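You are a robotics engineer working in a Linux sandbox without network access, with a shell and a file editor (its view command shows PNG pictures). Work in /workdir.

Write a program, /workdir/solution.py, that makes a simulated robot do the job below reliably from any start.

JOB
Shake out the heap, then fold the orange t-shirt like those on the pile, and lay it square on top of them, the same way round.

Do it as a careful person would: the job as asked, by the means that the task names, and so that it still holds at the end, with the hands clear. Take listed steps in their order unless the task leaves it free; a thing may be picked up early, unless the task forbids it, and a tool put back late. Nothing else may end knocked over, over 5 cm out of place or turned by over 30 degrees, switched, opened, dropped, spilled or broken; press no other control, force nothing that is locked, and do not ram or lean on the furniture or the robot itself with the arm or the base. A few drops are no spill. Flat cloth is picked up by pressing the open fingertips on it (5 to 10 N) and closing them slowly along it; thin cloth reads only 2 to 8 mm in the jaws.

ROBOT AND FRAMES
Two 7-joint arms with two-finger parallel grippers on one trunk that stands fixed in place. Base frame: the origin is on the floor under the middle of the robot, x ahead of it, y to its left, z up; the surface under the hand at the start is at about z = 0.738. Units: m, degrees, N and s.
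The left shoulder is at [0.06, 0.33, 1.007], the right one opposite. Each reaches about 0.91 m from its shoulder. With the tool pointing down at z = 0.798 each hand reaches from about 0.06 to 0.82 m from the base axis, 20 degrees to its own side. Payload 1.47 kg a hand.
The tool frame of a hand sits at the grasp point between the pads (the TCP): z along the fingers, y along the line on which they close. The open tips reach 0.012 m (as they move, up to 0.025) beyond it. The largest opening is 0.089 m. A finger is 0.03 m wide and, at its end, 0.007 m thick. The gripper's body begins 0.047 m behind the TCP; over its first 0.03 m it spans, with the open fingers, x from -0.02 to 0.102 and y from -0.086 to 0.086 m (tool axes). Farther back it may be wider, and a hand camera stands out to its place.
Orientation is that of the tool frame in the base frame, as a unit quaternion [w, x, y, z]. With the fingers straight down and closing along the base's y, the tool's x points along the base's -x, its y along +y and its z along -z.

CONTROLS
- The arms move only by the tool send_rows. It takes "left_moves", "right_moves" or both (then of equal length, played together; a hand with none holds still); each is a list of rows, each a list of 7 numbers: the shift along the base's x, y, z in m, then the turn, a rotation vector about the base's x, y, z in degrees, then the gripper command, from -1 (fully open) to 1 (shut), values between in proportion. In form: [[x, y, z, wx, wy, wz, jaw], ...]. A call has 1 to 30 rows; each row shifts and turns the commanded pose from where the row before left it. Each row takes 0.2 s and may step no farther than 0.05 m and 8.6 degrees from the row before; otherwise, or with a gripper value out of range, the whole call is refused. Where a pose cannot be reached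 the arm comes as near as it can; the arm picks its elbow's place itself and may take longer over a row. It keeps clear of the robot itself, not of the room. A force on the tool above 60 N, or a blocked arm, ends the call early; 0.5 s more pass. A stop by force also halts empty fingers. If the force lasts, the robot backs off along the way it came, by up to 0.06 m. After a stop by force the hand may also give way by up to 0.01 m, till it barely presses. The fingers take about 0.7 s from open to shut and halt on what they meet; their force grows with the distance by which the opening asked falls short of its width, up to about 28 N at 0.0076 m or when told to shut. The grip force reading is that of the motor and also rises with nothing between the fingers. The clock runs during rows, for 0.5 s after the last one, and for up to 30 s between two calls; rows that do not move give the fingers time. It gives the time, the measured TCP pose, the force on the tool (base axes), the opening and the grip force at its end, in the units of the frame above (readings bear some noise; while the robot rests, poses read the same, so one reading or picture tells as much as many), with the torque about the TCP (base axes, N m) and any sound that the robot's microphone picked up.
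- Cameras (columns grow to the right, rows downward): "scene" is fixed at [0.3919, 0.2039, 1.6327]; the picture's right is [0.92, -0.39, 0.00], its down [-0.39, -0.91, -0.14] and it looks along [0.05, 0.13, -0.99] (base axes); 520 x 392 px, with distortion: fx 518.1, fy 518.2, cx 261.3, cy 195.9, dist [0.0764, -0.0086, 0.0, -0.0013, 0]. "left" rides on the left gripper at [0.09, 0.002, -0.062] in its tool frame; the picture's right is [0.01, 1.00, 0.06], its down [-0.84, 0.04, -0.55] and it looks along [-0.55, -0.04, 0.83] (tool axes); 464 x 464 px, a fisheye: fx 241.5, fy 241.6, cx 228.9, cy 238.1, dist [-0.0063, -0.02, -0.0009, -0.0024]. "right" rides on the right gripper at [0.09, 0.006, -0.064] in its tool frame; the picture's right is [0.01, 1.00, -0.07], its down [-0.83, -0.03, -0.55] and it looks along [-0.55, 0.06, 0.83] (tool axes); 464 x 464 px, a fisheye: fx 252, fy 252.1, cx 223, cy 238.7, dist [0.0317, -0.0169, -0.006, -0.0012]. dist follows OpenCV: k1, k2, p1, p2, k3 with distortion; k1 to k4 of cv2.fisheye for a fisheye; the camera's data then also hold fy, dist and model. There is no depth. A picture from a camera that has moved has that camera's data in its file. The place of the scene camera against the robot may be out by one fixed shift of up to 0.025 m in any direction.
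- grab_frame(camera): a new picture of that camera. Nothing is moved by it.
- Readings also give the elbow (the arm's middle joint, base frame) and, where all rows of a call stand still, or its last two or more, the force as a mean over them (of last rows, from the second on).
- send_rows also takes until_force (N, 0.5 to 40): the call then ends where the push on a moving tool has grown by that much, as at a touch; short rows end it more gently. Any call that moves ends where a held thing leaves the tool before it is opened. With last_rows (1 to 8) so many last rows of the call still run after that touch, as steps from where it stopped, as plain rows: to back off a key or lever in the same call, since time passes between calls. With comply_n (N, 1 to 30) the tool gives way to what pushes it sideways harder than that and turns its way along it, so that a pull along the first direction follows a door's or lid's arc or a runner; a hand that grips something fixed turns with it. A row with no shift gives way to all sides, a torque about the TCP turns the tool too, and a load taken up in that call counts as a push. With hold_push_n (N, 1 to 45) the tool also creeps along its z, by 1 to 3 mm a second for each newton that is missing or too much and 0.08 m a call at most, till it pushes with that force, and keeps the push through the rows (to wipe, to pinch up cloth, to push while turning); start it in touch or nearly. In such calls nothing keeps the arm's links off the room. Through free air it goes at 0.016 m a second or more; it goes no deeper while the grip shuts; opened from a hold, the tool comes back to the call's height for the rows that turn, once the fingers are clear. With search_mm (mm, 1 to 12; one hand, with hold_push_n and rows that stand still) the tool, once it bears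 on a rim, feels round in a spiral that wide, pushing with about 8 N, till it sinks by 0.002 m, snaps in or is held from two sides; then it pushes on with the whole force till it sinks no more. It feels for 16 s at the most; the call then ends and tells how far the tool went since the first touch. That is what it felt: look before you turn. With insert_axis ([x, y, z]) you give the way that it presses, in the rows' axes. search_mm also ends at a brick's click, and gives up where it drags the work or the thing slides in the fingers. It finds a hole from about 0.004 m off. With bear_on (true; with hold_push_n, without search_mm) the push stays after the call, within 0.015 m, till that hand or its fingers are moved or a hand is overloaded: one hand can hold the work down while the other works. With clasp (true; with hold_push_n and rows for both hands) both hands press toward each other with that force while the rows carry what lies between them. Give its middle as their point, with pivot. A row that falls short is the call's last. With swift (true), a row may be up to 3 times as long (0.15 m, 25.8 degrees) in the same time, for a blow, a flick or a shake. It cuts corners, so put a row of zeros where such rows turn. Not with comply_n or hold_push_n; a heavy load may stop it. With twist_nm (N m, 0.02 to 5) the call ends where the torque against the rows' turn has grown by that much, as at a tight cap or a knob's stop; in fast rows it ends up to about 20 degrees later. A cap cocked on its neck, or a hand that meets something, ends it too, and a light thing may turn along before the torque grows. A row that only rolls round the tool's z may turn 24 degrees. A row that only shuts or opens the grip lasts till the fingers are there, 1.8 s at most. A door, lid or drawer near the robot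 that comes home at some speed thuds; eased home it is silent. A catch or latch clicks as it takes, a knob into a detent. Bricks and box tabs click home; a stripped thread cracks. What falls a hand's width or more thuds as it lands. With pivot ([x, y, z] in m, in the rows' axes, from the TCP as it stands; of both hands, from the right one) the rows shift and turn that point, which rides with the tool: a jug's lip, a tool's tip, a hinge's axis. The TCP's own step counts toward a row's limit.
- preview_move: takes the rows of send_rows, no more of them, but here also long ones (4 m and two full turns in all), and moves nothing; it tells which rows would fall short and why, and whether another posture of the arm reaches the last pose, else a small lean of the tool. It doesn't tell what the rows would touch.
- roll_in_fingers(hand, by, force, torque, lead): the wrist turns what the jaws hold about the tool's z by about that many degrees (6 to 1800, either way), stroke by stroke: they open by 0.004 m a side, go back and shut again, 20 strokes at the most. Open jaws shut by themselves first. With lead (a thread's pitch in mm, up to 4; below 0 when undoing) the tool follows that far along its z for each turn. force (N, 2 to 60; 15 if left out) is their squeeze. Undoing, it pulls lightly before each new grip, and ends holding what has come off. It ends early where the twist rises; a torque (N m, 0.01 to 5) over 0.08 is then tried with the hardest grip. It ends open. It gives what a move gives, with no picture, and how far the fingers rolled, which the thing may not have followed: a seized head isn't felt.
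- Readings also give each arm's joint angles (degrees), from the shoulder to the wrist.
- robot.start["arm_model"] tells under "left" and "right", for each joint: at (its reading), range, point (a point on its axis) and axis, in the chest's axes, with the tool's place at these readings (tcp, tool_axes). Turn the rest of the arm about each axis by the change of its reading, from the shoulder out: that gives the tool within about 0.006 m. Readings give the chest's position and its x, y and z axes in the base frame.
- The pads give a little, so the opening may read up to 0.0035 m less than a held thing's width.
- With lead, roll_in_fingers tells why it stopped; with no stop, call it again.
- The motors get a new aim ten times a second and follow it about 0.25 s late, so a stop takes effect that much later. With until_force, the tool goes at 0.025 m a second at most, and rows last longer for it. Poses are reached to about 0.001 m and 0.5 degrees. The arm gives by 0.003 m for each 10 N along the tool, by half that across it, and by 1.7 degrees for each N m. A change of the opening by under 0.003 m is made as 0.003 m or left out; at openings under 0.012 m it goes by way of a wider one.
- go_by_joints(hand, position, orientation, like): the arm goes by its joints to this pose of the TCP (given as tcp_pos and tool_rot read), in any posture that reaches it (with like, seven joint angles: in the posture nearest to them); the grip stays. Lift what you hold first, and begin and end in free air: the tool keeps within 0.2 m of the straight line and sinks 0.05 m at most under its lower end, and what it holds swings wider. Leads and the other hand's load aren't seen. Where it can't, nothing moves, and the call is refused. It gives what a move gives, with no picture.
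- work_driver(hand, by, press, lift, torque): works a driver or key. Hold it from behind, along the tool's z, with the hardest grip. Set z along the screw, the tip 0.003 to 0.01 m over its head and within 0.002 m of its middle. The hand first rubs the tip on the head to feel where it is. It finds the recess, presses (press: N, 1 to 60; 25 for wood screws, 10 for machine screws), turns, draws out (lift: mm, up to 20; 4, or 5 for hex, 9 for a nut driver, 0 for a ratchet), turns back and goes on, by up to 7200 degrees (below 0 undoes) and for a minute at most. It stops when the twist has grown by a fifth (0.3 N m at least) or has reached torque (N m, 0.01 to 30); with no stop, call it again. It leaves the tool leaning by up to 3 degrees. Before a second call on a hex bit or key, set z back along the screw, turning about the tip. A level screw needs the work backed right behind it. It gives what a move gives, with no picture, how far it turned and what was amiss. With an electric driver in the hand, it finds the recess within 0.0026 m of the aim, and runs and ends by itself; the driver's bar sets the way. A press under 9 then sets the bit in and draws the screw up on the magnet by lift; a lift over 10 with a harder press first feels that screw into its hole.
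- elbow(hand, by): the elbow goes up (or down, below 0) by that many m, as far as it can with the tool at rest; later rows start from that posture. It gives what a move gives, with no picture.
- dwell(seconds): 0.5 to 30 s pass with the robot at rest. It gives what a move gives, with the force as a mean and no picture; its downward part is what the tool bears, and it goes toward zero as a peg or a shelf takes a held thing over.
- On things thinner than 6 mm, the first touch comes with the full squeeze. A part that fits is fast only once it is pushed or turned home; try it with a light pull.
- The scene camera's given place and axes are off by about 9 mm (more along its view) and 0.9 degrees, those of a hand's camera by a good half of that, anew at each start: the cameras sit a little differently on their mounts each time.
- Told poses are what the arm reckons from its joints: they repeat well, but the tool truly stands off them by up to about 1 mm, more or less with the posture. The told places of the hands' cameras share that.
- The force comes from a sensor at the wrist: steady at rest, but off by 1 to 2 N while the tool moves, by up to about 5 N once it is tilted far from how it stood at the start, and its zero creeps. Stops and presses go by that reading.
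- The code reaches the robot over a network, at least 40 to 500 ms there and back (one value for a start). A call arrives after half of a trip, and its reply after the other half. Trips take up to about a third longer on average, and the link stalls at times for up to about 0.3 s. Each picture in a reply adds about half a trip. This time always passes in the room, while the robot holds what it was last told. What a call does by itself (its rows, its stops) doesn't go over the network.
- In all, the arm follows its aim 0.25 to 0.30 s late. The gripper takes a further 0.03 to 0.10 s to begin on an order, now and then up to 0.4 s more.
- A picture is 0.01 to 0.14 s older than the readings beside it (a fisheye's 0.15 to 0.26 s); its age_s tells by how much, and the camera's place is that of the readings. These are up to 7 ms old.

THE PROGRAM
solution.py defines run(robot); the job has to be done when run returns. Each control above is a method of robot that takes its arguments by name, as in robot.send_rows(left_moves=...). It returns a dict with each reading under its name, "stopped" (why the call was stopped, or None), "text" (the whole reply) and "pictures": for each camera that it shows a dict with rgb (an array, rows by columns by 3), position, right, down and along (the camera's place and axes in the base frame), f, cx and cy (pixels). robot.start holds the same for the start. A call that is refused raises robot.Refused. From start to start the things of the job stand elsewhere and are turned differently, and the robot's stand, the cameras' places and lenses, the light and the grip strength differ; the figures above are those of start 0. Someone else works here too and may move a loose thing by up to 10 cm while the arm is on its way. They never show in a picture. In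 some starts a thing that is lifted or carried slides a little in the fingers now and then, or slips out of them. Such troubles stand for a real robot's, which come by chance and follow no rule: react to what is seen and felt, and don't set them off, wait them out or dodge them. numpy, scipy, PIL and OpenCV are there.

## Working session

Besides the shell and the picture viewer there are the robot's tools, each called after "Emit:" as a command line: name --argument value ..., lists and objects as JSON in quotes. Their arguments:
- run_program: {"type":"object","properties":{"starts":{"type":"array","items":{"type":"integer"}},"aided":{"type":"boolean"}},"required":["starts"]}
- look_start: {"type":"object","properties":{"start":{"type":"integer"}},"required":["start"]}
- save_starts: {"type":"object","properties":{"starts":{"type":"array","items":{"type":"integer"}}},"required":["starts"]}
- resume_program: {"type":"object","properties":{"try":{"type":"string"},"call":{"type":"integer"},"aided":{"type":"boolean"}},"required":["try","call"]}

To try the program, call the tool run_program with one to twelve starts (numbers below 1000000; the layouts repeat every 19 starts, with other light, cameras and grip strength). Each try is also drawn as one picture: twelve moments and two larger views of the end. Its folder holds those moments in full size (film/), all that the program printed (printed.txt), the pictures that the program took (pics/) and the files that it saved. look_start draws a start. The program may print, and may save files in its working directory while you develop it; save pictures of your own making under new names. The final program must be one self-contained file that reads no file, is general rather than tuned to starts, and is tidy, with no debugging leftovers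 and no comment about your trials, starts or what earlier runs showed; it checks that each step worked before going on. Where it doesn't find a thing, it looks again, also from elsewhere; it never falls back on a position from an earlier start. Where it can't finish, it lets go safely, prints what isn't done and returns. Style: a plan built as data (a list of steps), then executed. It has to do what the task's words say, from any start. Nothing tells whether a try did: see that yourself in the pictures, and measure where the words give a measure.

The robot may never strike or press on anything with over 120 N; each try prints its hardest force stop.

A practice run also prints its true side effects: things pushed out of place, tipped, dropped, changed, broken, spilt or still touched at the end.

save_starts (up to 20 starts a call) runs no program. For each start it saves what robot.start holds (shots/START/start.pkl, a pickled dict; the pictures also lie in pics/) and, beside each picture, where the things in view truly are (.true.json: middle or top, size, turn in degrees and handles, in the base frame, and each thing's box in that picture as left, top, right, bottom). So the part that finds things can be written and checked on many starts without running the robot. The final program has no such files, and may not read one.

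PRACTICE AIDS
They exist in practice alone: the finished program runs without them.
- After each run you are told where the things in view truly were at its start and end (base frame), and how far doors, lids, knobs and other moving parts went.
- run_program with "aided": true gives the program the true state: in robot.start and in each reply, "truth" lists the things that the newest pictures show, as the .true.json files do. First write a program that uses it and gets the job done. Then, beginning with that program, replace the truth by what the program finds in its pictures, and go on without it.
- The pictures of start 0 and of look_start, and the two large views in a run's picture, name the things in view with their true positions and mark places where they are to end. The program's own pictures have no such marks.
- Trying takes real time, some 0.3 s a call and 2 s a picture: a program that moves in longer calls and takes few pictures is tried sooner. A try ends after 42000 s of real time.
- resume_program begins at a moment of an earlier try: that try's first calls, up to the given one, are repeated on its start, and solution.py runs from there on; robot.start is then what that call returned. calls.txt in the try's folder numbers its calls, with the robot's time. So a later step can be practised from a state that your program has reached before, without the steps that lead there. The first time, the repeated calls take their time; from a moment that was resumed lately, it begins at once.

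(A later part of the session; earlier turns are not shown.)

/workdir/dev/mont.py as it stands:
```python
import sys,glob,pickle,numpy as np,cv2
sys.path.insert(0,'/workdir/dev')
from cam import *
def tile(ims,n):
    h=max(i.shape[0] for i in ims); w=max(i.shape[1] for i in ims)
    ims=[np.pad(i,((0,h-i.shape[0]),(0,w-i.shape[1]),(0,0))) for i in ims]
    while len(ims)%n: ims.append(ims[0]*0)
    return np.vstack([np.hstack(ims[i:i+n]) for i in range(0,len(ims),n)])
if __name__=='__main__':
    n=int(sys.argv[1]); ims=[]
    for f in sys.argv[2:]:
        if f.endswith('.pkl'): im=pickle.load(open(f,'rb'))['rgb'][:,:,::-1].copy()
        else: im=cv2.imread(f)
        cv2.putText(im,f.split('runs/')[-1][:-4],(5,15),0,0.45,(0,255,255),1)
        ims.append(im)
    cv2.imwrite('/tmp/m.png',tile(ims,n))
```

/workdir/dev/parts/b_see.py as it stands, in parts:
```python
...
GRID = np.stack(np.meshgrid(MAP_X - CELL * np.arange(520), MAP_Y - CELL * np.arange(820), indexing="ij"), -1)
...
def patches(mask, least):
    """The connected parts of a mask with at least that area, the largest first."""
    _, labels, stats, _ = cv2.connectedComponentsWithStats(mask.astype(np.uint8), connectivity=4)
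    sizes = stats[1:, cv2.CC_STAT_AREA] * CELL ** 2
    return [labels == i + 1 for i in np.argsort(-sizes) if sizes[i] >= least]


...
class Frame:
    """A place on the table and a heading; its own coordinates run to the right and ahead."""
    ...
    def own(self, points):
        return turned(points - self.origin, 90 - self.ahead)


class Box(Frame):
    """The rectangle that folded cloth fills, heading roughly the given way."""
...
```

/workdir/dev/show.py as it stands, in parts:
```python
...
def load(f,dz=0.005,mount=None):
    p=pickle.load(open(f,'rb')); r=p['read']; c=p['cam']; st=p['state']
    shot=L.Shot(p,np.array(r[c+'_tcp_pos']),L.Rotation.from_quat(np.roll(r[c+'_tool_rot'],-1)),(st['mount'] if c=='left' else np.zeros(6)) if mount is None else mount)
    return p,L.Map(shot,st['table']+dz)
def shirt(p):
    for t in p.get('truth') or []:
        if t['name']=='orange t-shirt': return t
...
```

```bash
cd /workdir && cat dev/parts/c_survey.py
```

```text
# ---------------------------------------------------------------- looking round

OVERVIEW = np.array([0.42, 0.55, 1.28])
PARK = {"right": way((0.36, -0.4, 1.05), yaw=0, tilt=(0, 0)), "left": way(OVERVIEW, yaw=0, tilt=(10, 0))}
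TABLE_GUESS, PILE_GUESS = 0.738, 0.04
# Looks at the pile: the hand's turn from the arm's heading, its offset to the right and ahead, and its height.
PILE_LOOKS = [(0, 0, -0.06, 0.24), (0, 0.15, 0, 0.2), (0, -0.15, -0.12, 0.4), (125, 0, -0.02, 0.2),
              (125, -0.14, 0.12, 0.42), (-125, 0, -0.02, 0.2), (-125, 0.14, 0.08, 0.42)]


class Bench:
    """The robot at its table: what it has found out about both, and its ways of looking."""

    def __init__(self, robot):
        self.robot, self.arms = robot, Arms(robot)
        self.mount, self.table = np.zeros(6), TABLE_GUESS
        self.room = self.pile = self.pile_top = None

    def shoot(self, point, yaw=0.0, tilt=(10, 0)):
        self.arms.go({"left": [way(point, yaw=yaw, tilt=tilt), way(rows=2)]}, swift=True)
        picture = self.robot.grab_frame(camera="left")["pictures"]["left"]
        return Shot(picture, self.arms.place("left"), self.arms.turn("left"), self.mount)

    def find_table(self):
        """See how far the table reaches and feel how high it is."""
        for hand, point in PARK.items():
            self.arms.straighten(hand, point)
        bare = Map(self.shoot(OVERVIEW), self.table).bare
        bare = patches(bare, 0)[0]
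        self.room = -distance_field(filled(cv2.convexHull(outline(bare).astype(np.float32))[:, 0]))
        spot = nearest(GRID[distance_field(bare) < -0.12], OVERVIEW[:2])
        self.arms.go({"left": [way(at(spot, self.table + 0.2), tilt=(0, 0), gap=0.03), way(at(spot, self.table + 0.06))]})
        if not self.arms.go({"left": [way(by=(0, 0, -0.07), rows=12)]}, until_force=4):
            raise Trouble("the table was not felt")
        self.table = self.arms.place("left")[2] - TIP
        self.arms.go({"left": [way(by=(0, 0, 0.2))]})

    def spot_pile(self):
        for shift in ((0, -0.35, 0), (0, 0, 0), (-0.05, -0.5, -0.03), (0, 0.2, 0)):
            box = folded_shirt(Map(self.shoot(OVERVIEW + shift), self.table + PILE_GUESS))
            if box:
                return box
        raise Trouble("the pile was not found")

    def shoot_pile(self, turn, right, ahead, height):
        yaw = azimuth("left", self.pile.origin) + turn
        return self.shoot(at(Frame(self.pile.origin, yaw).on_table((right, ahead)), self.pile_top + height), yaw, (0, 0))

    def find_pile(self):
        """Find the pile; its print, seen from several sides, tells its height and how the camera sits."""
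        self.pile, self.pile_top = self.spot_pile(), self.table + PILE_GUESS
        shots = [self.shoot_pile(*look) for look in PILE_LOOKS]
        for _ in range(2):
            views = [Map(shot, self.pile_top) for shot in shots]
            mark = self.pile.on_table((0, -0.03))
            pattern = cv2.getRectSubPix(views[0].colour[..., 2].copy(), (55, 55), tuple(cells(mark)))
            found = [(view.shot, match(view, pattern, mark)) for view in views]
            sightings = [(shot, shot.pixels(at(spot, self.pile_top))[0]) for shot, spot in found if spot is not None]
            mount, point, agreed = camera_mount(sightings, at(mark, self.pile_top))
            self.pile_top = point[2]
        if len(sightings) < 4 or not agreed:
            raise Trouble("the looks at the pile do not agree")
        self.mount = mount
        self.pile = folded_shirt(Map(shots[0], self.pile_top - 0.008)) or self.pile
        note('pile', self.pile.origin, self.pile.ahead, self.pile.size, self.pile_top, 'table', self.table)  #DEV

    def look(self):
        """The table from above, and where on it the loose shirt lies."""
        best = None
        for shift in ((0, 0, 0), (-0.1, 0.05, 0), (0.1, 0.1, -0.02), (0, -0.25, 0)):
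            view = Map(self.shoot(OVERVIEW + shift), self.table + 0.005)
            found = patches(view.cloth & ~self.pile.zone(0.012), 0.012)
            if found:
                best = view, found[0]
                if view.seen[morphed(found[0], cv2.MORPH_DILATE, 0.006)].all():
                    break
        if best is None:
            raise Trouble("the shirt was not found")
        return best
```

```bash
cd /workdir && cat dev/parts/d_job.py
```

```text
# ---------------------------------------------------------------- handling the cloth

RIGHT_REACH = 0.825                     # on the table, with the fingers leaning
HANG = 0.53                             # the shirt's length when it hangs by a corner
SEAM = np.array([0.125, -0.058])        # where a shoulder is held
ARMHOLE, CUFF = np.array([0.145, -0.1]), np.array([0.215, -0.135])
V = dict(pitch=0, lean=0, twist=1, corner=0.065, hem=0.025, crease=0.09, half_lean=30, half_arch=0.4, inset=0.03, span=0.055, end_lean=30)  #DEV
# What two hands lay down, from the right hand: its outline, the span of the hands, and a place the right one needs next.
DOUBLED = dict(shape=np.array([(0.02, -0.03), (-0.54, -0.03), (-0.45, 0.31), (-0.07, 0.31)]), span=0.52, slack=0.94, next=(-0.07, 0.12))


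def spread_layout():
    return dict(shape=SEAM * [-1, 1] - np.vstack([(0, 0.02), CUT]), span=2 * SEAM[0], slack=0.975, next=(0.06 - SEAM[0], 0))


class Grip:
    """How a hand pinches cloth at a place: across a tip of it, or against its edge with the inner finger at rest."""

    def __init__(self, hand, place, z, inward, across=False, bite=0.04, facing=None, least_lean=0):
        outward = azimuth(hand, place)
        facing = outward if facing is None else facing
        wanted = facing + wrap(inward + (0 if across else 90) - facing, 180)
        leans = np.arange(least_lean, 46.0)
        for freedom, most in ((150, 15), (45, 30), (20, 40), (0, 45)):
            self.yaw = outward + np.clip(wrap(wanted - outward), -freedom, freedom)
            reached = wrist_distance(hand, at(place, z + TIP), leans[:, None] * toward(self.yaw)) < EASY_REACH + 0.004
            lean = leans[np.argmax(reached)] if reached.any() else 45
            if lean <= max(most, least_lean):
                break
        self.tilt, self.bite, self.inward = lean * toward(self.yaw), bite, inward
        closing = toward(self.yaw + 90)
        self.place = np.asarray(place, float) - (0.01 * toward(inward) if across else 0)
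        self.start = place - (0 if across else bite / 2 * (closing @ toward(inward)) * closing)


def in_right_reach(point):
    return norm(point - SHOULDER["right"][:2]) < RIGHT_REACH


class Job(Bench):
    """The steps of the job."""

    def __init__(self, robot):
        super().__init__(robot)
        self.shirt = None

    def over(self, point, height):
        """The TCP's place with the fingertips that high over a place on the table."""
        return at(point, self.table + TIP + height)

    def pinch(self, grips, thickness=0.004):
        """Press the open fingertips on the cloth and draw them together."""
        arms = self.arms
        for hand, grip in grips.items():
            arms.go({hand: [way(self.over(grip.start, 0.14), yaw=grip.yaw, tilt=grip.tilt, gap=grip.bite)]}, swift=True)
        arms.go({hand: [way(self.over(grip.start, thickness + 0.008))] for hand, grip in grips.items()})
        for hand in grips:
            arms.go({hand: [way(by=(0, 0, -thickness - 0.016), rows=4)]}, until_force=5)
        arms.go({hand: [way()] + [way(by=at(grip.place - grip.start, 0) / 5, gap=grip.bite * left / 5) for left in (4, 3, 2, 1, 0)]
                 for hand, grip in grips.items()}, hold_push_n=6)
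        if any(arms.reading[hand + "_finger_force"] < 15 for hand in grips):
            arms.go({hand: [way()] for hand in grips})
        if not all(map(self.holds, grips)):
            raise Trouble("the fingers closed on nothing")

    def let_go(self):
        """Lay down whatever the hands still hold, open them and raise them."""
        holding = [hand for hand in HANDS if self.holds(hand) and self.arms.place(hand)[2] > self.table + 0.15]
        if holding:
            berth = self.berth(DOUBLED)
            spots = {hand: berth.on_table((-0.3 if hand == "left" else -0.08, 0.08)) for hand in holding}
            self.arms.go({hand: [way(self.over(spot + (0.05, 0), 0.4)), way(self.over(spot, 0.05), tilt=(0, 0))] for hand, spot in spots.items()})
        self.arms.go({hand: [way(by=(0, 0, 0.005), gap=0.05, rows=2), way(by=(0, 0, 0.1))] for hand in HANDS})
        self.park()

    def holds(self, hand):
        return self.arms.gap[hand] == 0 and self.arms.width(hand) > 0.0006

    def park(self):
        self.arms.go({hand: [PARK[hand]] for hand in HANDS}, swift=True)
        for hand in HANDS:
            if abs(self.arms.reading[hand + "_joint angles"][2]) > 40:
                self.arms.straighten(hand, PARK[hand])

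    def berth(self, layout):
        """Where the right hand ends, and which way the cloth trails, for it to lie on the table and off the pile."""
        off_pile, edge = distance_field(self.pile.zone(0)), resampled(layout["shape"], 0.02)

        def cost(frame):
            points = frame.on_table(edge)
            grip, hem = norm(frame.on_table([layout["next"], (0, 0.3)]) - SHOULDER["right"][:2])
            faults = [0.015 - sample(self.room, points).min(), 0.03 - sample(off_pile, points).min(), grip + 0.02 - RIGHT_REACH]
            return np.maximum(faults, 0).sum() + 0.1 * max(hem - 0.8, 0) + 1e-4 * abs(frame.ahead) - 0.01 * frame.origin[1]

        return min((Frame((x, y), ahead) for x in np.arange(0.28, 0.42, 0.01) for y in np.arange(0.24, 0.46, 0.01)
                    for ahead in (-15, -10, -5, 0, 5)), key=cost)

    def carry(self, ways, **options):
        stopped = self.arms.go(ways, **options) and "until_force" not in options
        if stopped or any(self.arms.gap[hand] == 0 and not self.holds(hand) for hand in ways):
            raise Trouble("the cloth slipped from the fingers")

    def draw_out(self, place, inward):
        """Lift the shirt by a tip, shake it, and lay it out lengthwise with that tip in the right hand's reach."""
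        grip = Grip("left", place, self.table, inward, across=True)
        end = self.berth(DOUBLED).on_table((-0.05, 0.11))
        self.pinch({"left": grip})
        top = self.over(end + (HANG - 0.01) * toward(80), HANG)
        shake = [way(top - (0, 0, 0.09)), way(top + (0, 0, 0.02))] * 2
        self.carry({"left": [way(by=(0, 0, 0.28)), way(top, yaw=wrap(grip.yaw + 60 - inward) + 20, tilt=(0, 0)), *shake, way(),
                             way(self.over(end + 0.05 * toward(80), 0.05), rows=9), way(self.over(end, 0.02), rows=2),
                             way(gap=0.05), way(by=(0, 0, 0.12))]}, swift=True)
        self.park()

    def shake_open(self, grips, layout):
        """Lift the shirt with both hands, draw it taut, shake it, and trail it flat onto the table."""
        arms, berth, hang = self.arms, self.berth(layout), layout["shape"][:, 1].max()
        between = grips["left"].place - grips["right"].place
        turn, span = wrap(berth.ahead + 90 - heading(between)), min(norm(between), layout["span"]) - 0.01
        travel = np.arange(0.2, hang + 0.08, 0.005)
        far = travel[norm(berth.on_table(np.c_[0 * travel, travel]) - SHOULDER["right"][:2]) < 0.86].max(initial=0.2)
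        note('berth', berth.origin, berth.ahead, 'far', far, 'span', span, 'turn', turn)  #DEV

        def both(stations, lean=0):
            return {hand: [way(self.over(berth.on_table((-span * (hand == "left"), ahead)), height), yaw=grip.yaw + turn,
                               tilt=turned(grip.tilt, turn) + lean * (height < 0.1) * toward(berth.ahead))
                           for ahead, height in stations] for hand, grip in grips.items()}

        self.pinch(grips)
        self.carry({hand: [way(by=(0, 0, 0.25))] + ways for hand, ways in both([(0.1, hang + 0.04)] * 2).items()}, swift=True)
        apart = at(toward(berth.ahead + 90), 0) * (1.18 * layout["span"] - span) / 2
        self.carry({"left": [way(by=apart, rows=10)], "right": [way(by=-apart, rows=10)]}, until_force=3.5)
        span = layout["slack"] * norm(arms.place("left") - arms.place("right"))
        note('span', span)  #DEV
        self.carry(both([(0.1, hang + 0.13), (0.1, hang + 0.03)] * 2), swift=True)
        if layout is DOUBLED:
            release, lean, low = [way(by=(0, 0, 0.005), gap=0.05, rows=2), way(by=(0, 0, 0.09))], 0, 0.02
        else:
            release, lean, low = self.slide_off(berth.ahead + 180), V["pitch"], 0.013 + V["pitch"] / 8000
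        self.carry({hand: ways + release for hand, ways in
                    both([(far, hang + 0.03), (far - 0.02, hang - 0.02), (0.04, 0.045), (0, low)], lean).items()})
        self.park()

    def two_grips(self, right, left, **how):
        """Grips of both hands at (place, inward) each, or None if the arms cannot take them together."""
        line = heading(left[0] - right[0])
        if in_right_reach(right[0]) and 25 < line < 160 and norm(left[0] - right[0]) > 0.18 and azimuth("left", left[0]) > 12:
            return {"left": Grip("left", left[0], self.table, left[1], facing=line, **how),
                    "right": Grip("right", right[0], self.table, right[1], **how)}

    def spread(self):
        """Shake the shirt out until it lies flat on its front with the collar toward the robot."""
        done, misses, puzzles, sure = [], 0, 0, False
        for _ in range(24):
            inset = 0.018 + 0.01 * (misses % 3)
            view, mask = self.look()
            self.robot.show('look')  #DEV
            edge = outline(mask)
            edge = edge[(sample(self.room, edge) > 0.005) & (sample(distance_field(self.pile.zone(0)), edge) > 0.025)]
            lie = Lie.fitted(mask) if area(mask) > 0.575 * CUT_AREA else None
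            face = 1 if area(view.white & mask) > 2e-5 else -1
            known = lie is not None and lie.error < 0.0135
            note('STATE area', area(mask) / CUT_AREA, 'fit', lie and (lie.error, lie.values, face), known)  #DEV
            shoulders, corners, tip = None, None, farthest(edge, middle(mask))
            if known:
                neck, hem = lie.on_table([(0, 0), (0, -0.4)])
                if face < 0 and area(mask) > 0.945 * CUT_AREA and lie.error < 0.008 and abs(wrap(lie.angle - 85)) < 25:
                    self.shirt = Frame(neck, heading(neck - hem))
                    return
                if "spread" in done: SEAM[:] = 0.125, -0.058  #DEV
                hidden = face < 0 and lie.beyond(np.array([(0.15, -0.4), (-0.15, -0.4)])).max() > 0.1
                if hidden and sure:
                    face = 1 if lie.matrix[0, 1] < 0 else -1
                sure = sure or not hidden
                seams, diagonal = SEAM * [(face, 1), (-face, 1)], np.array([(0.255 * face, -0.102), (-0.17 * face, -0.42)])
                tip, other = (nearest(edge, end) for end in lie.on_table(diagonal))
                if lie.beyond(seams).max() < -0.03 and done[-1:] != ["spread"]:
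                    shoulders = self.two_grips(*[(seam, heading(hem - neck)) for seam in lie.on_table(seams)])
                if lie.beyond(diagonal[1]) < -0.1 and done[-2:] != ["doubled"] * 2:
                    corners = self.two_grips(corner_grip(mask, tip, inset), corner_grip(mask, other, inset), across=True)
            elif done[-1:] == ["drawn out"]:
                held = edge[np.argmin(edge @ toward(80))]
                tip = farthest(edge, held)
                note('length', norm(tip - held))  #DEV
                if norm(tip - held) > 0.46:
                    corners = self.two_grips(corner_grip(mask, held, inset), corner_grip(mask, tip, inset), across=True)
                elif done[-3:] == ["drawn out"] * 3 and len(done) % 2:
                    tip = edge[np.argmax(np.abs((edge - middle(mask)) @ turned(tip - held, 90)))]
                sure = sure and bool(corners)
            elif done:
                free = tips(edge, middle(mask) - (0.1, 0))
                free = free[np.argsort(-free[:, 0])]
                tip, puzzles, sure = free[puzzles % len(free)], puzzles + 1, False
            note('ACT', ('C' if shoulders else 'B' if corners else 'A') + 's' * sure)  #DEV
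            try:
                if shoulders:
                    self.shake_open(shoulders, spread_layout())
                    done.append("spread")
                elif corners:
                    self.shake_open(corners, DOUBLED)
                    done.append("doubled")
                else:
                    self.draw_out(*corner_grip(mask, tip, inset))
                    done.append("drawn out")
            except Trouble as trouble:
                note('TROUBLE', trouble)  #DEV
                self.let_go()
                done, misses, sure = [], misses + 1, False
        raise Trouble("the shirt would not lie flat")

    def stroke(self, start, end, z):
        """Press the fingertips lightly on the cloth and draw it along."""
        grip = Grip("left", start, z, heading(end - start))
        self.arms.go({"left": [way(at(start, z + 0.15), yaw=grip.yaw, tilt=grip.tilt, gap=0.014)]}, swift=True)
        self.arms.go({"left": [way(at(start, z + TIP + 0.014))]})
        self.arms.go({"left": [way(by=(0, 0, -0.035), rows=7)]}, until_force=2)
        self.arms.go({"left": [way(by=at(end - start, 0), rows=4)]}, hold_push_n=2)
        self.arms.go({"left": [way(by=(0, 0, 0.09))]})

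    def smooth_sleeve(self, side):
        """Stroke a sleeve outward if it lies drooping."""
        points = self.shirt.own(GRID[self.look()[1]]) * [side, 1]
        corner = np.array([0.24, -0.09])
        rim = nearest(points, corner)
        note('smooth_sleeve', side, rim)  #DEV
        if norm(rim - corner) > 0.022:
            start = rim + 0.016 * unit(rim - corner) - (0, 0.008)
            self.stroke(*self.shirt.on_table(np.array([start, corner - (0.008, 0.004)]) * [side, 1]), self.table)

    def watch(self, point):  #DEV
        """Set the right hand's camera to look at a place from the side."""  #DEV
        d = 90  #DEV
        self.arms.go({"right": [way(self.over(point - 0.32 * toward(d), 0.1), yaw=d, tilt=62 * toward(d), gap=OPEN)]}, swift=True)  #DEV

    def slide_off(self, onward):
        """Open the fingers and stroke the edge that they held flat."""
        step = at(toward(onward), 0)
        return [way(by=0.006 * step, gap=0.028, rows=2), way(by=0.035 * step + (0, 0, 0.004), rows=2), way(by=(0, 0, 0.09))]

    def turn_over(self, place, inward, target, onward, rest, via=None, bite=0.035, thickness=0.004, lean=0, arch=0.35):
        """Pinch an edge and carry it over in an arch, to end that high above the table and point onward."""
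        turn = wrap(onward - inward)
        grip = Grip("left", place, self.table, inward, bite=bite, facing=azimuth("left", place) - turn / 2)
        self.pinch({"left": grip}, thickness)
        ways = []
        if via is not None and norm(via - place) > 0.02:
            place = via
            ways.append(way(self.over(via, 0.02), yaw=grip.yaw + 0.3 * turn))
        for share, height in ((0.15, 0.5), (0.42, 1), (0.7, 0.75), (1, 0)):
            tilt = share * lean * toward(onward + 180)
            point = at(place + share * (target - place), self.table + rest + height * arch * norm(target - place))
            ways.append(way(point - TIP * finger_axis(tilt), yaw=grip.yaw + (0.3 + 0.7 * share) * turn, tilt=tilt, rows=2))
        self.carry({"left": ways}); self.robot.grab_frame(camera="right"); ways = []  #DEV
        self.carry({"left": ways + self.slide_off(onward)})

    def side_of_shirt(self, side):
        points = self.shirt.own(GRID[self.look()[1]]) * [side, 1]
        self.robot.grab_frame(camera="right")  #DEV
        return points

    def fold_corner(self, side):
        """Carry a corner of the hem to the middle."""
        self.watch(self.shirt.on_table((0, -0.22)))  #DEV
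        points = self.side_of_shirt(side)
        along = points[points[:, 0] > 0.11, 1].min() + V["corner"]
        place = np.array([points[np.abs(points[:, 1] - along) < 0.006, 0].max() - 0.025, along])
        target = np.array([V["hem"], along + 0.012])
        note('fold_corner', side, place, target)  #DEV
        self.turn_over(self.shirt.on_table(place * [side, 1]), self.shirt.ahead + 90 * side,
                       self.shirt.on_table(target * [side, 1]), self.shirt.ahead + 75 * side, 0.024, lean=30)

    def fold_sleeve(self, side):
        """Carry a sleeve across the back."""
        points = self.side_of_shirt(side)
        sleeve = points[(points[:, 0] > 0.165) & (points[:, 1] > -0.28)]
        end = sleeve[norm(sleeve) > np.percentile(norm(sleeve), 99) - 0.03].mean(0)
        axis, proper = unit(end - ARMHOLE), unit(CUFF - ARMHOLE)
        reach = ((sleeve - end) @ axis)[np.abs((sleeve - end) @ turned(axis, 90)) < 0.008].max()
        place, via = end + (reach - 0.025) * axis, CUFF - 0.025 * proper
        target = np.array([2 * V["crease"] - via[0], via[1]])
        note('fold_sleeve', side, place, heading(axis), target)  #DEV
        mirror = np.array([side, 1])
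        bearing = lambda v: heading(v * mirror) + self.shirt.ahead - 90
        if V["twist"]:
            inward, onward = bearing(-axis), bearing(proper * [-1, 1])
        else:
            inward, onward = bearing(-axis), bearing(np.array([-1, 0]))
        self.turn_over(self.shirt.on_table(place * mirror), inward, self.shirt.on_table(target * mirror),
                       onward, 0.022 - 0.004 * side + V["lean"] / 5000, lean=V["lean"], bite=0.04)

    def fold_hem(self):
        """Carry the hem over onto the shoulders."""
        mask = self.look()[1]
        self.robot.grab_frame(camera="right")  #DEV
        strip = Box(mask, self.shirt.ahead)
        points = self.shirt.own(GRID[mask])
        hem = np.array([points[points[:, 1] < -0.36, 0].mean(), points[np.abs(points[:, 0]) < 0.02, 1].min()])
        note('strip', strip.origin, strip.ahead, strip.size, hem)  #DEV
        place, target = self.shirt.on_table([hem + (0, 0.04), (points[points[:, 1] > -0.12, 0].mean(), -0.04)])
        self.turn_over(place, self.shirt.ahead, target, self.shirt.ahead, 0.035, bite=0.05, thickness=0.012,
                       lean=V["half_lean"], arch=V["half_arch"])

    def both_grips(self, frame, along, inward, half_span, bite):
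        """Grips of both hands side by side at one end of the folded shirt, and their offsets across it."""
        away = wrap(frame.ahead - 180)
        sides = {"left": half_span, "right": -half_span}
        grips = {hand: Grip(hand, frame.on_table((side, along)), self.table, inward, bite=bite, facing=away + 90,
                            least_lean=32 * (hand == "right")) for hand, side in sides.items()}
        grips["left"].tilt = 12 * toward(away - 90)
        return grips, sides

    def lay_on_pile(self):
        """Take the folded shirt by its collar end with both hands and turn it over onto the pile."""
        mask = self.look()[1]
        packet = Box(mask, self.shirt.ahead, 3)
        self.robot.grab_frame(camera="right"); self.robot.show('packet'); self.park()  #DEV
        note('packet', packet.origin, packet.ahead, packet.size)  #DEV
        length, inset = packet.size[1], V["inset"]
        held, hang = length / 2 - inset, length - inset
        grips, sides = self.both_grips(packet, held, packet.ahead + 180, V["span"], inset + 0.018)
        self.pinch(grips, 0.02)
        self.robot.grab_frame(camera="left")  #DEV
        turn = wrap(self.pile.ahead - packet.ahead - 180)
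        lift = [(packet, held - back * hang, self.table + up * hang, 0, 0) for back, up in ((0.15, 0.5), (0.55, 0.95), (0.9, 1.4))]
        lay = [(self.pile, held - back * hang, self.pile_top + up * hang, turn, -lean * V["end_lean"])
               for back, up, lean in ((1.05, 1.2, 0), (1.05, 1.2, 0), (1.0, 1.0, 0.2), (0.6, 0.8, 0.6), (0.2, 0.35, 1), (-0.03, 0.11, 1))]
        sides = {hand: side * 1.08 for hand, side in sides.items()}
        self.take_along(grips, sides, lift + lay[:2])
        self.robot.grab_frame(camera="right"); self.robot.show('carried')  #DEV
        self.take_along(grips, sides, lay[2:])
        self.robot.grab_frame(camera="right"); self.robot.show('laid')  #DEV
        self.carry({hand: self.slide_off(self.pile.ahead) for hand in grips})
        self.park()

    def smooth_shoulders(self):
        half = self.pile.size[1] / 2
        for side in (1, -1):
            self.stroke(*self.pile.on_table([(0.055 * side, half - 0.035), (0.065 * side, half - 0.012)]), self.pile_top + 0.012)

    def take_along(self, grips, sides, stations):
        """Lead the fingertips through stations: (frame, place along it, height, turn since the pinch, lean ahead)."""
        ways = {hand: [] for hand in grips}
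        for frame, along, z, turn, lean in stations:
            for hand, grip in grips.items():
                tips, tilt = at(frame.on_table((-sides[hand] if frame is self.pile else sides[hand], along)), z), turned(grip.tilt, turn)
                tilt = tilt * (0.5 if frame is self.pile and hand == "right" else 1) + lean * toward(frame.ahead)
                axis = tool_pose(hand, np.r_[tips + (0, 0, TIP), grip.yaw + turn, tilt])[1].apply([0, 0, 1])
                ways[hand].append(way(tips - TIP * axis, yaw=grip.yaw + turn, tilt=tilt, rows=2))
        self.carry(ways)

    def check_pile(self):
        view = Map(self.shoot_pile(0, 0, -0.03, 0.28), self.pile_top + 0.008)
        self.robot.show('final')  #DEV
        for d in (-100,):  #DEV
            self.shoot(at(self.pile.origin - 0.28 * toward(d), self.pile_top + 0.06), d, 60 * toward(d))  #DEV
        box = folded_shirt(view)
        note('final', box and (box.origin, box.ahead, box.size))  #DEV
        self.park()
```

```bash
cd /workdir && cat dev/m_full.py; echo ------; cat dev/wrap.py; echo ------; cat dev/build.py; echo -----; cat dev/seq.py; echo -----; cat dev/folds.py; echo ----; cat dev/acts.sh; ls dev; ls runs | tail -30
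```

```text
import traceback
def run(robot):
    robot=Logged(robot,limit=3000); j=robot.job=Job(robot); N=number()%12
    SEAM[:]=[(0.125,-0.058),(0.14,-0.062)][N//2%2]
    V.update(pitch=(0,25)[N%2],twist=N//4%2,lean=(0,30)[N//4%2],corner=(0.06,0.085)[N//3%2],hem=(0.03,0.04)[N//3%2],inset=(0.025,0.035)[N//6],span=(0.05,0.06)[N//3%2],end_lean=(30,30,0)[N%3])
    note('VARIANT',SEAM,V)
    try:
        j.find_table(); j.find_pile(); j.spread(); robot.limit=5400
        for f,a in [(j.smooth_sleeve,(1,)),(j.smooth_sleeve,(-1,))]+[(f,(s,)) for s in(1,-1) for f in (j.fold_corner,j.fold_sleeve)]+[(f,()) for f in (j.fold_hem,j.lay_on_pile,j.check_pile,j.smooth_shoulders,j.check_pile)]:
            for _ in range(2):
                try: f(*a); break
                except Trouble as e: note('TROUBLE',e); j.let_go()
    except (Exception,TimeUp) as e:
        note(traceback.format_exc()); print('EXC',repr(e)[:100])
------
"""practice only: logs every call and keeps the pictures"""
import os,time,pickle,traceback,numpy as np
np.set_printoptions(precision=4,suppress=True,linewidth=250,legacy='1.25')
def note(*a):
    with open('log.txt','a') as f: print(*[round(x,4) if isinstance(x,float) else x for x in a],file=f)
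def number():
    try: return int(os.getcwd().split('start')[-1].split('_')[0])
    except Exception: return 0
class TimeUp(BaseException): pass
class Logged:
    def __init__(s,robot,limit=1e9):
        s.r=robot; s.start=robot.start; s.Refused=robot.Refused; s.n=0; s.last=robot.start; s.tag=''; s.t0=time.time(); s.limit=limit; s.truth=robot.start.get('truth'); s.job=None
    def shirt(s):
        for t in s.truth or []:
            if t['name']=='orange t-shirt': return t
    def show(s,tag=''):
        t=s.shirt()
        if t: note('   TRUTH',tag,'open',t.get('lies_open'),'own',t.get('own_corners'),'neck',t.get('neck'),'top',t['top_z'])
    def __getattr__(s,name):
        def call(**kw):
            if time.time()-s.t0>s.limit: raise TimeUp()
            t=time.time(); s.n+=1
            who='/'.join(f.name for f in traceback.extract_stack()[:-1] if 'solution' in f.filename and f.name not in('go','run','carry_out','<module>'))
            try: r=getattr(s.r,name)(**kw)
            except s.Refused as e: note(s.n,name,who,'REFUSED',e); raise
            if r.get('truth'): s.truth=r['truth']
            msg=f"[{s.n}] {who} real {time.time()-t:.0f}"
            if 'left_tcp_pos' in r:
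                s.last=r; msg+=f" t={r['time_s']} {(r['stopped'] or '')[:90]}"
                for h in('left','right'):
                    if h+'_moves' in kw or kw.get('hand')==h:
                        msg+=f" {h[0]}:{r[h+'_tcp_pos']} F{r[h+'_ft_force']} w{r[h+'_grip_width']} q{[round(a) for a in r[h+'_joint angles']]}"
                ex=[l for l in r['text'].split('\n') if l and not l.startswith(('left_','right_','time_s','chest','left joints','right joints','stopped in'))]
                if ex: msg+=' EXTRA'+str(ex)
            else:
                cam=kw['camera']; j=s.job
                state=dict(mount=j.mount,table=j.table,pile=j.pile and (j.pile.origin,j.pile.ahead,j.pile.size),pile_top=j.pile_top) if j else {}
                pickle.dump(dict(r['pictures'][cam],truth=r.get('truth'),cam=cam,state=state,read={k:v for k,v in s.last.items() if k not in('pictures','text','truth')}),open(f"p{s.n:03d}_{who.split('/')[0]}_{cam[0]}.pkl",'wb'))
            note(msg)
            return r
        return call
------
"""build.py dev MAIN.py | final"""
import sys,glob,re
s=''.join(open(f).read() for f in sorted(glob.glob('/workdir/dev/parts/*.py')))
if sys.argv[1]=='final':
    s=''.join(l for l in s.splitlines(True) if '#DEV' not in l).rstrip()+'\n'
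    open('/workdir/solution.py','w').write(s)
else:
    head="\nimport sys; sys.path.insert(0,'/workdir/dev')\nfrom wrap import note, number, Logged, TimeUp\n"
    open('/workdir/dev/lib.py','w').write(s+"\ndef note(*a): pass\n")
    open('/workdir/solution.py','w').write(s+head+open(sys.argv[2]).read())
-----
"""seq.py RUN starts: the looks of the spreading, one row a start"""
import sys,glob,re,numpy as np,cv2
sys.path.insert(0,'/workdir/dev')
from show import *
rows=[]; k=float(sys.argv[2]); W=int(1900/(k*400))
for n in sys.argv[3:]:
    d=f'runs/{sys.argv[1]}_start{n}'; log=open(d+'/log.txt').read(); ims=[]
    parts=re.split(r'\[(\d+)\] spread/look/shoot real \d+\n(?!\[\d+\] spread/look)',log)
    for c,txt in zip(parts[1::2],parts[2::2]):
        im=draw(f'{d}/p{int(c):03d}_spread_l.pkl','t',(0.8,0.17,0.96,0.16),k); im[:16]=0
        m=re.search(r'STATE area (\S+) fit (None|\((\S+),.*, (-?1)\)) (\w+)',txt); act=re.search(r'ACT (.*)',txt)
        act=act[1] if act else 'A' if 'draw_out' in txt else 'B' if 'length' in txt else 'C' if 'shake_open' in txt else 'F'
        cv2.putText(im,f"{n}/{c} a{float(m[1]):.2f}"+(f" e{float(m[3])*1e3:.1f} {m[4]}" if m[3] else '')+(' K ' if m[5]=='True' else ' ')+act+('!' if 'TROUBLE' in txt else ''),(2,11),0,0.4,(0,255,255),1); ims.append(im)
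    rows+=ims+[ims[0]*0]*(-len(ims)%W)
cv2.imwrite('/tmp/m.png',tile(rows,W))
-----
"""folds.py RUN k starts: the fold stages from above, one row a start"""
import sys,glob,re,numpy as np,cv2
sys.path.insert(0,'/workdir/dev')
from show import *
k=float(sys.argv[2]); rows=[]
for n in sys.argv[3:]:
    ims=[]
    for f in sorted(glob.glob(f'runs/{sys.argv[1]}_start{n}/p*_l.pkl')):
        if re.search('find_|spread',f): continue
        p=pickle.load(open(f,'rb')); z=p['read']['left_tcp_pos'][2]
        if 'check' in f and z>0.97:
            o=p['state']['pile'][0]; im=draw(f,'tp',(o[0]+0.18,o[0]-0.18,o[1]+0.18,o[1]-0.18),k*0.54/0.36,0.045)
        elif z>1.24:
            c=np.array(shirt(p)['neck']) if not ims else c; im=draw(f,'t',(c[0]+0.49,c[0]-0.05,c[1]+0.25,c[1]-0.29),k)
        else: continue
        ims.append(cv2.resize(im,(int(270*k),)*2))
    if ims: rows.append(ims)
W=max(map(len,rows)); cv2.imwrite('/tmp/m.png',tile([i for r in rows for i in r[:-1]+[r[0]*0]*(W-len(r))+r[-1:]],W))
----
for d in $(ls -d /workdir/runs/$1_start* | sort -V); do echo ${d##*start} $(grep -E '^(ACT|TROUBLE)' $d/log.txt | sed 's/ACT //; s/TROUBLE the fingers closed on nothing/miss/; s/TROUBLE the cloth slipped from the fingers/slip/' | tr '\n' ' '); done
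__pycache__
acts.sh
base.py
build.py
cam.py
chain.py
d_job_006.py
d_job_009.py
folds.py
lib.py
m_full.py
m_mock.py
m_survey.py
mock.py
mock2.py
mont.py
parts
raw.py
seq.py
show.py
sol_006.py
t_fit.py
t_fit2.py
t_frame.py
t_len.py
t_slip.py
tops.py
vis.py
wrap.py
006_start6
006_start7
006_start8
006_start9
007_start10
008_start0
009_start12
009_start13
009_start14
009_start15
009_start16
009_start17
009_start18
009_start19
009_start20
009_start21
009_start22
009_start23
010_start24
010_start25
010_start26
010_start27
010_start28
010_start29
010_start30
010_start31
010_start32
010_start33
010_start34
010_start35
```

```bash
cd /workdir && bash dev/acts.sh 010; python dev/seq.py 010 0.5 24 25 26 31 34
```

```text
24 A B Bs Cs As Bs As Bs As Bs Cs
25 A A B A B A B As Bs A B A B slip A
26 A A B A B A A B A B A B A A
27 A A B A B Bs Cs
28 A B Cs
29 A A B Bs Cs miss slip
30 A A B A B As Bs Cs slip
31 A A B slip A A B A B A B As Bs
32 A B A B As Bs Cs
33 A B As Bs Cs slip
34 A B Bs Cs slip As Bs Bs As Bs slip A A B
35 A B A B As Bs Bs As Bs Cs
```

View /tmp/m.png

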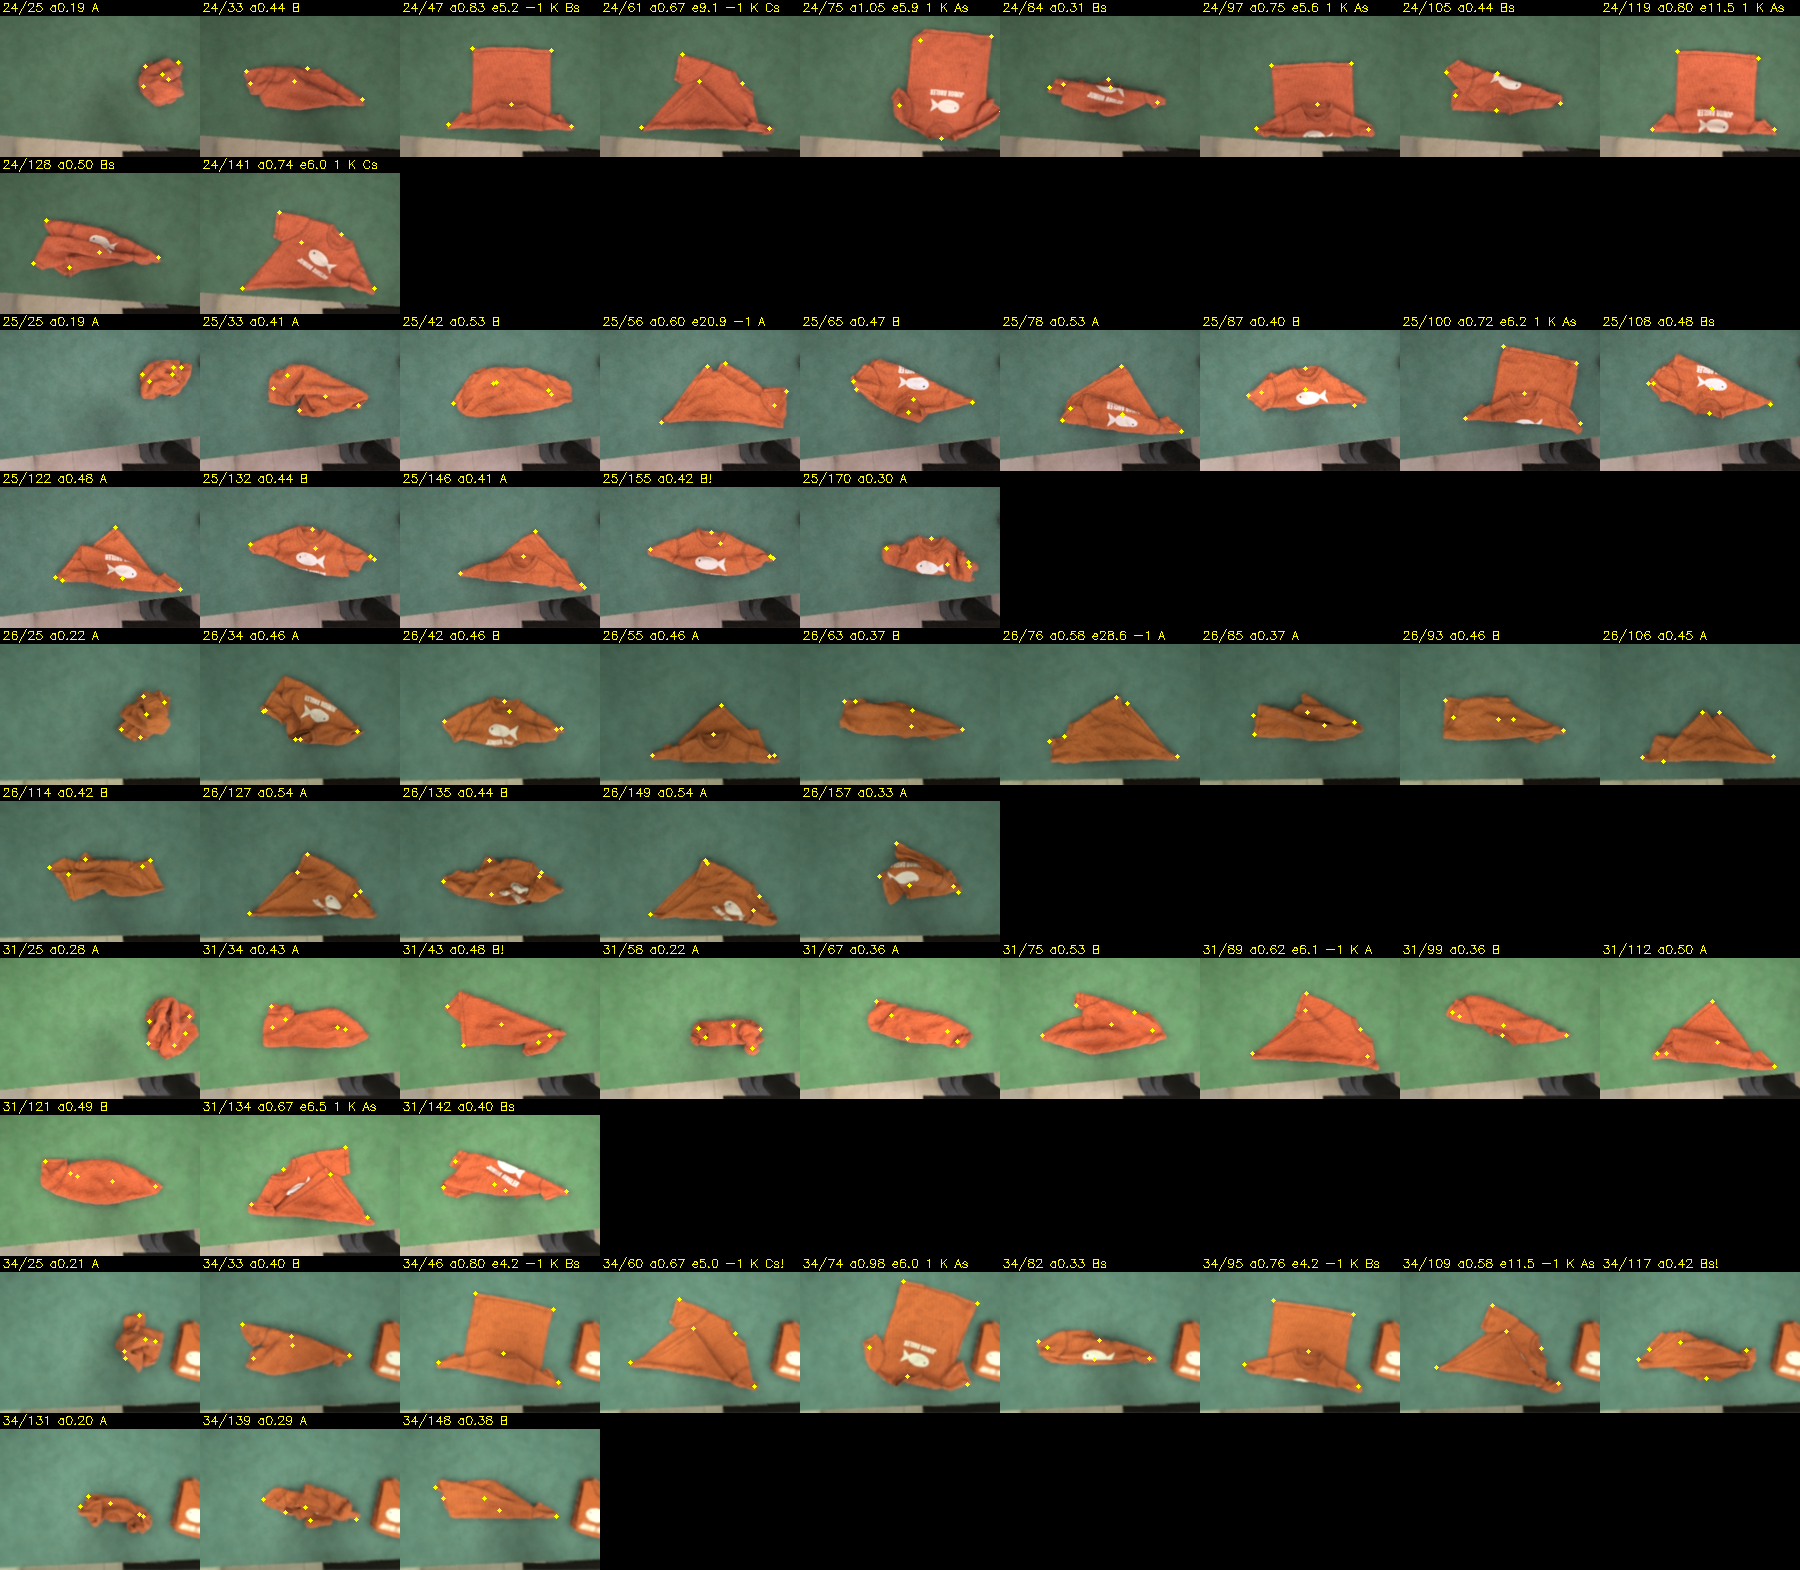

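```bash
cd /workdir && grep -E 'TRUTH look|^ACT|^STATE' runs/010_start24/log.txt | sed -n 7,15p | cut -c1-260; echo; grep -E 'TRUTH look|^ACT|^STATE' runs/010_start34/log.txt | sed -n 7,15p | cut -c1-260;  echo; grep -E 'TRUTH look|^ACT|^STATE' runs/010_start29/log.txt | sed -n 10,18p | cut -c1-260; cat dev/show.py
```

```text
   TRUTH look open 0.73 own [[0.599, 0.355, 0.741], [0.606, 0.671, 0.741], [0.305, 0.766, 0.749], [0.297, 0.274, 0.751]] neck [0.383, 0.515, 0.745] top 0.761
STATE area 0.8254 fit (0.005208082777411077, array([ 0.3754,  0.5162,  1.553 ,  1.5736,  0.081 ,  0.0261,  0.1201, -0.0033]), -1) True
ACT Bs
   TRUTH look open 0.59 own [[0.474, 0.563, 0.757], [0.29, 0.793, 0.753], [0.582, 0.632, 0.745], [0.288, 0.284, 0.771]] neck [0.467, 0.392, 0.741] top 0.771
STATE area 0.6726 fit (0.009113073669533898, array([ 0.3246,  0.5377,  3.9217,  5.495 ,  0.039 ,  0.0435,  0.0297, -0.037 ]), -1) True
ACT Cs
   TRUTH look open 0.92 own [[0.657, 0.194, 0.741], [0.641, 0.479, 0.741], [0.378, 0.564, 0.74], [0.355, 0.155, 0.75]] neck [0.249, 0.397, 0.742] top 0.77
STATE area 1.0476 fit (0.005927721521546047, array([0.4568, 0.376 , 1.4583, 6.0615, 0.182 , 0.0119, 0.0502, 0.017 ]), 1) True
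ACT As

   TRUTH look open 0.74 own [[0.586, 0.346, 0.758], [0.653, 0.659, 0.752], [0.376, 0.807, 0.765], [0.296, 0.329, 0.759]] neck [0.412, 0.549, 0.756] top 0.77
STATE area 0.7994 fit (0.004198119465389404, array([0.4027, 0.5472, 1.3792, 1.5753, 0.0826, 0.0224, 0.0828, 0.0064]), -1) True
ACT Bs
   TRUTH look open 0.62 own [[0.511, 0.586, 0.766], [0.375, 0.841, 0.763], [0.629, 0.642, 0.758], [0.28, 0.343, 0.772]] neck [0.491, 0.42, 0.752] top 0.772
STATE area 0.6737 fit (0.0049882299117013735, array([ 0.3695,  0.5742,  3.7959,  5.4579,  0.0469,  0.0317,  0.002 , -0.0055]), -1) True
ACT Cs
   TRUTH look open 0.9 own [[0.61, 0.252, 0.752], [0.701, 0.546, 0.751], [0.434, 0.685, 0.751], [0.288, 0.291, 0.763]] neck [0.318, 0.533, 0.773] top 0.795
STATE area 0.9795 fit (0.0060036024374982705, array([ 0.4545,  0.4727,  1.2499,  1.7343,  0.1647, -0.0263,  0.0549,  0.0132]), 1) True
ACT As

   TRUTH look open 0.74 own [[0.624, 0.657, 0.743], [0.588, 0.336, 0.748], [0.296, 0.282, 0.749], [0.336, 0.774, 0.756]] neck [0.396, 0.522, 0.747] top 0.764
STATE area 0.8001 fit (0.004569859378608314, array([ 0.3842,  0.5215,  1.4605,  1.5791,  0.0795,  0.0273,  0.0926, -0.0004]), -1) True
ACT Bs
   TRUTH look open 0.64 own [[0.335, 0.826, 0.746], [0.504, 0.566, 0.759], [0.322, 0.311, 0.756], [0.615, 0.63, 0.748]] neck [0.495, 0.393, 0.743] top 0.767
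STATE area 0.6793 fit (0.004292515851274785, array([ 0.3619,  0.5489,  3.8484,  5.4822,  0.0468,  0.0132,  0.0334, -0.0078]), 1) True
ACT Cs
   TRUTH look open 0.9 own [[0.736, 0.519, 0.743], [0.66, 0.224, 0.754], [0.362, 0.249, 0.742], [0.46, 0.623, 0.747]] neck [0.303, 0.457, 0.743] top 0.771
STATE area 0.9995 fit (0.00599408881903243, array([ 0.5008,  0.4185,  1.2972, -0.1964,  0.187 , -0.0247,  0.0361, -0.0275]), -1) True
"""show.py N [-m] [-f] files: top views"""
import sys,pickle,numpy as np,cv2
sys.path.insert(0,'/workdir/dev')
import lib as L
from mont import tile
def load(f,dz=0.005,mount=None):
    p=pickle.load(open(f,'rb')); r=p['read']; c=p['cam']; st=p['state']
    shot=L.Shot(p,np.array(r[c+'_tcp_pos']),L.Rotation.from_quat(np.roll(r[c+'_tool_rot'],-1)),(st['mount'] if c=='left' else np.zeros(6)) if mount is None else mount)
    return p,L.Map(shot,st['table']+dz)
def shirt(p):
    for t in p.get('truth') or []:
        if t['name']=='orange t-shirt': return t
def draw(f,opts='',box=(0.85,0.15,1.0,0.1),k=1,dz=0.005):
    p,v=load(f,dz); t=shirt(p); im=cv2.resize(np.clip(v.colour[...,::-1],0,255).astype(np.uint8),None,fx=k,fy=k,interpolation=cv2.INTER_CUBIC)
    px=lambda q: np.round((L.cells(q)+0.5)*k-0.5).astype(np.int32)
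    line=lambda q,c: cv2.polylines(im,[px(q)],True,c,1)
    txt=f.split('runs/')[-1][4:-6].replace('start','')+(' %.2f'%t['lies_open'] if t and 'lies_open' in t else '')
    if 'm' in opts:
        for m,c in((v.cloth,(255,0,0)),(v.white,(255,0,255)),(v.bare,(0,255,0)),(v.seen,(0,0,0))):
            for q in L.patches(m,0.0001): line(L.outline(q),c)
    if 'p' in opts and p['state']['pile']:
        o,a,s=p['state']['pile']; line(L.Frame(o,a).on_table(np.array([(-1,-1),(1,-1),(1,1),(0,0.9),(-1,1)])*s/2),(255,255,255))
    if 't' in opts and t:
        for c in t['own_corners']+[t['neck']]: cv2.circle(im,tuple(px(c[:2]).tolist()),2,(0,255,255),-1)
    a=px([box[0],box[2]]); b=px([box[1],box[3]]); im=im[max(a[1],0):b[1],max(a[0],0):b[0]].copy()
    cv2.putText(im,txt,(3,12),0,0.4,(0,255,255),1); return im
if __name__=='__main__':
    kw=eval('dict(%s)'%sys.argv[2]); cv2.imwrite('/tmp/m.png',tile([draw(f,**kw) for f in sys.argv[3:]],int(sys.argv[1])))
```

```bash
cd /workdir && cat > dev/t_strip.py <<'E'
"""t_strip.py RUN: edges of the strip along the shirt"""
import sys,glob,numpy as np
sys.path.insert(0,'/workdir/dev')
from show import *
np.set_printoptions(linewidth=200)
for f in sorted(glob.glob(f'runs/{sys.argv[1]}_start*/p*fold_hem_l.pkl')):
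    p,v=load(f); o,a,s=p['state']['pile']
    m=L.patches(v.cloth&~(np.abs(L.Frame(o,a).own(L.GRID))<s/2+0.012).all(-1),0.01)[0]
    b=L.Box(m,175,25); q=b.own(L.GRID[m]); top=q[:,1].max(); n=b.own(np.array(shirt(p)['neck'][:2]))
    e=np.array([(q[abs(q[:,1]-top+d)<0.004,0].min(),q[abs(q[:,1]-top+d)<0.004,0].max()) for d in (0.04,0.08,0.12,0.16,0.2,0.24,0.3,0.34,0.38) if (abs(q[:,1]-top+d)<0.004).any()])-n[0]
    print(f[5:20],np.round(e[:,0]*1e3).astype(int),np.round(e[:,1]*1e3).astype(int),'corners',np.round((b.own(np.array(shirt(p)['own_corners'])[:2,:2])-(n[0],q[:,1].min()))*1e3).astype(int).tolist())
E
python dev/t_strip.py 010; python dev/folds.py 010 0.7 27 28 29 30 32 33 35
```

```text
010_start27/p15 [-122 -123 -125 -128 -127 -133 -121 -113 -104] [82 81 77 80 80 81 77 75 70] corners [[-12, 18], [-42, 62]]
010_start28/p11 [-114 -123 -130 -133 -134 -129 -116 -112 -116] [72 75 58 63 66 69 62 60 53] corners [[-27, 9], [-123, 58]]
010_start29/p14 [-83 -85 -86 -89 -89 -87 -86 -83 -83] [ 94 102 106 112 115 114  97  94  86] corners [[16, 26], [-20, 27]]
010_start30/p16 [-111 -111 -116 -120 -124 -123 -115 -106  -99] [70 67 71 72 74 74 68 63 58] corners [[-28, 28], [-51, 31]]
010_start32/p16 [ -93  -93  -95  -98  -99 -100  -98  -91  -81] [97 97 93 87 91 91 92 90 83] corners [[10, 33], [-17, 26]]
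010_start33/p14 [-106 -112 -117 -119 -119 -120 -111  -93  -95] [98 99 95 80 80 83 89 88 82] corners [[9, 29], [-84, 45]]
010_start35/p19 [ -97 -104 -104 -109 -105 -114 -106 -100  -91] [89 85 78 82 81 80 81 78 72] corners [[-10, 19], [-24, 54]]
```

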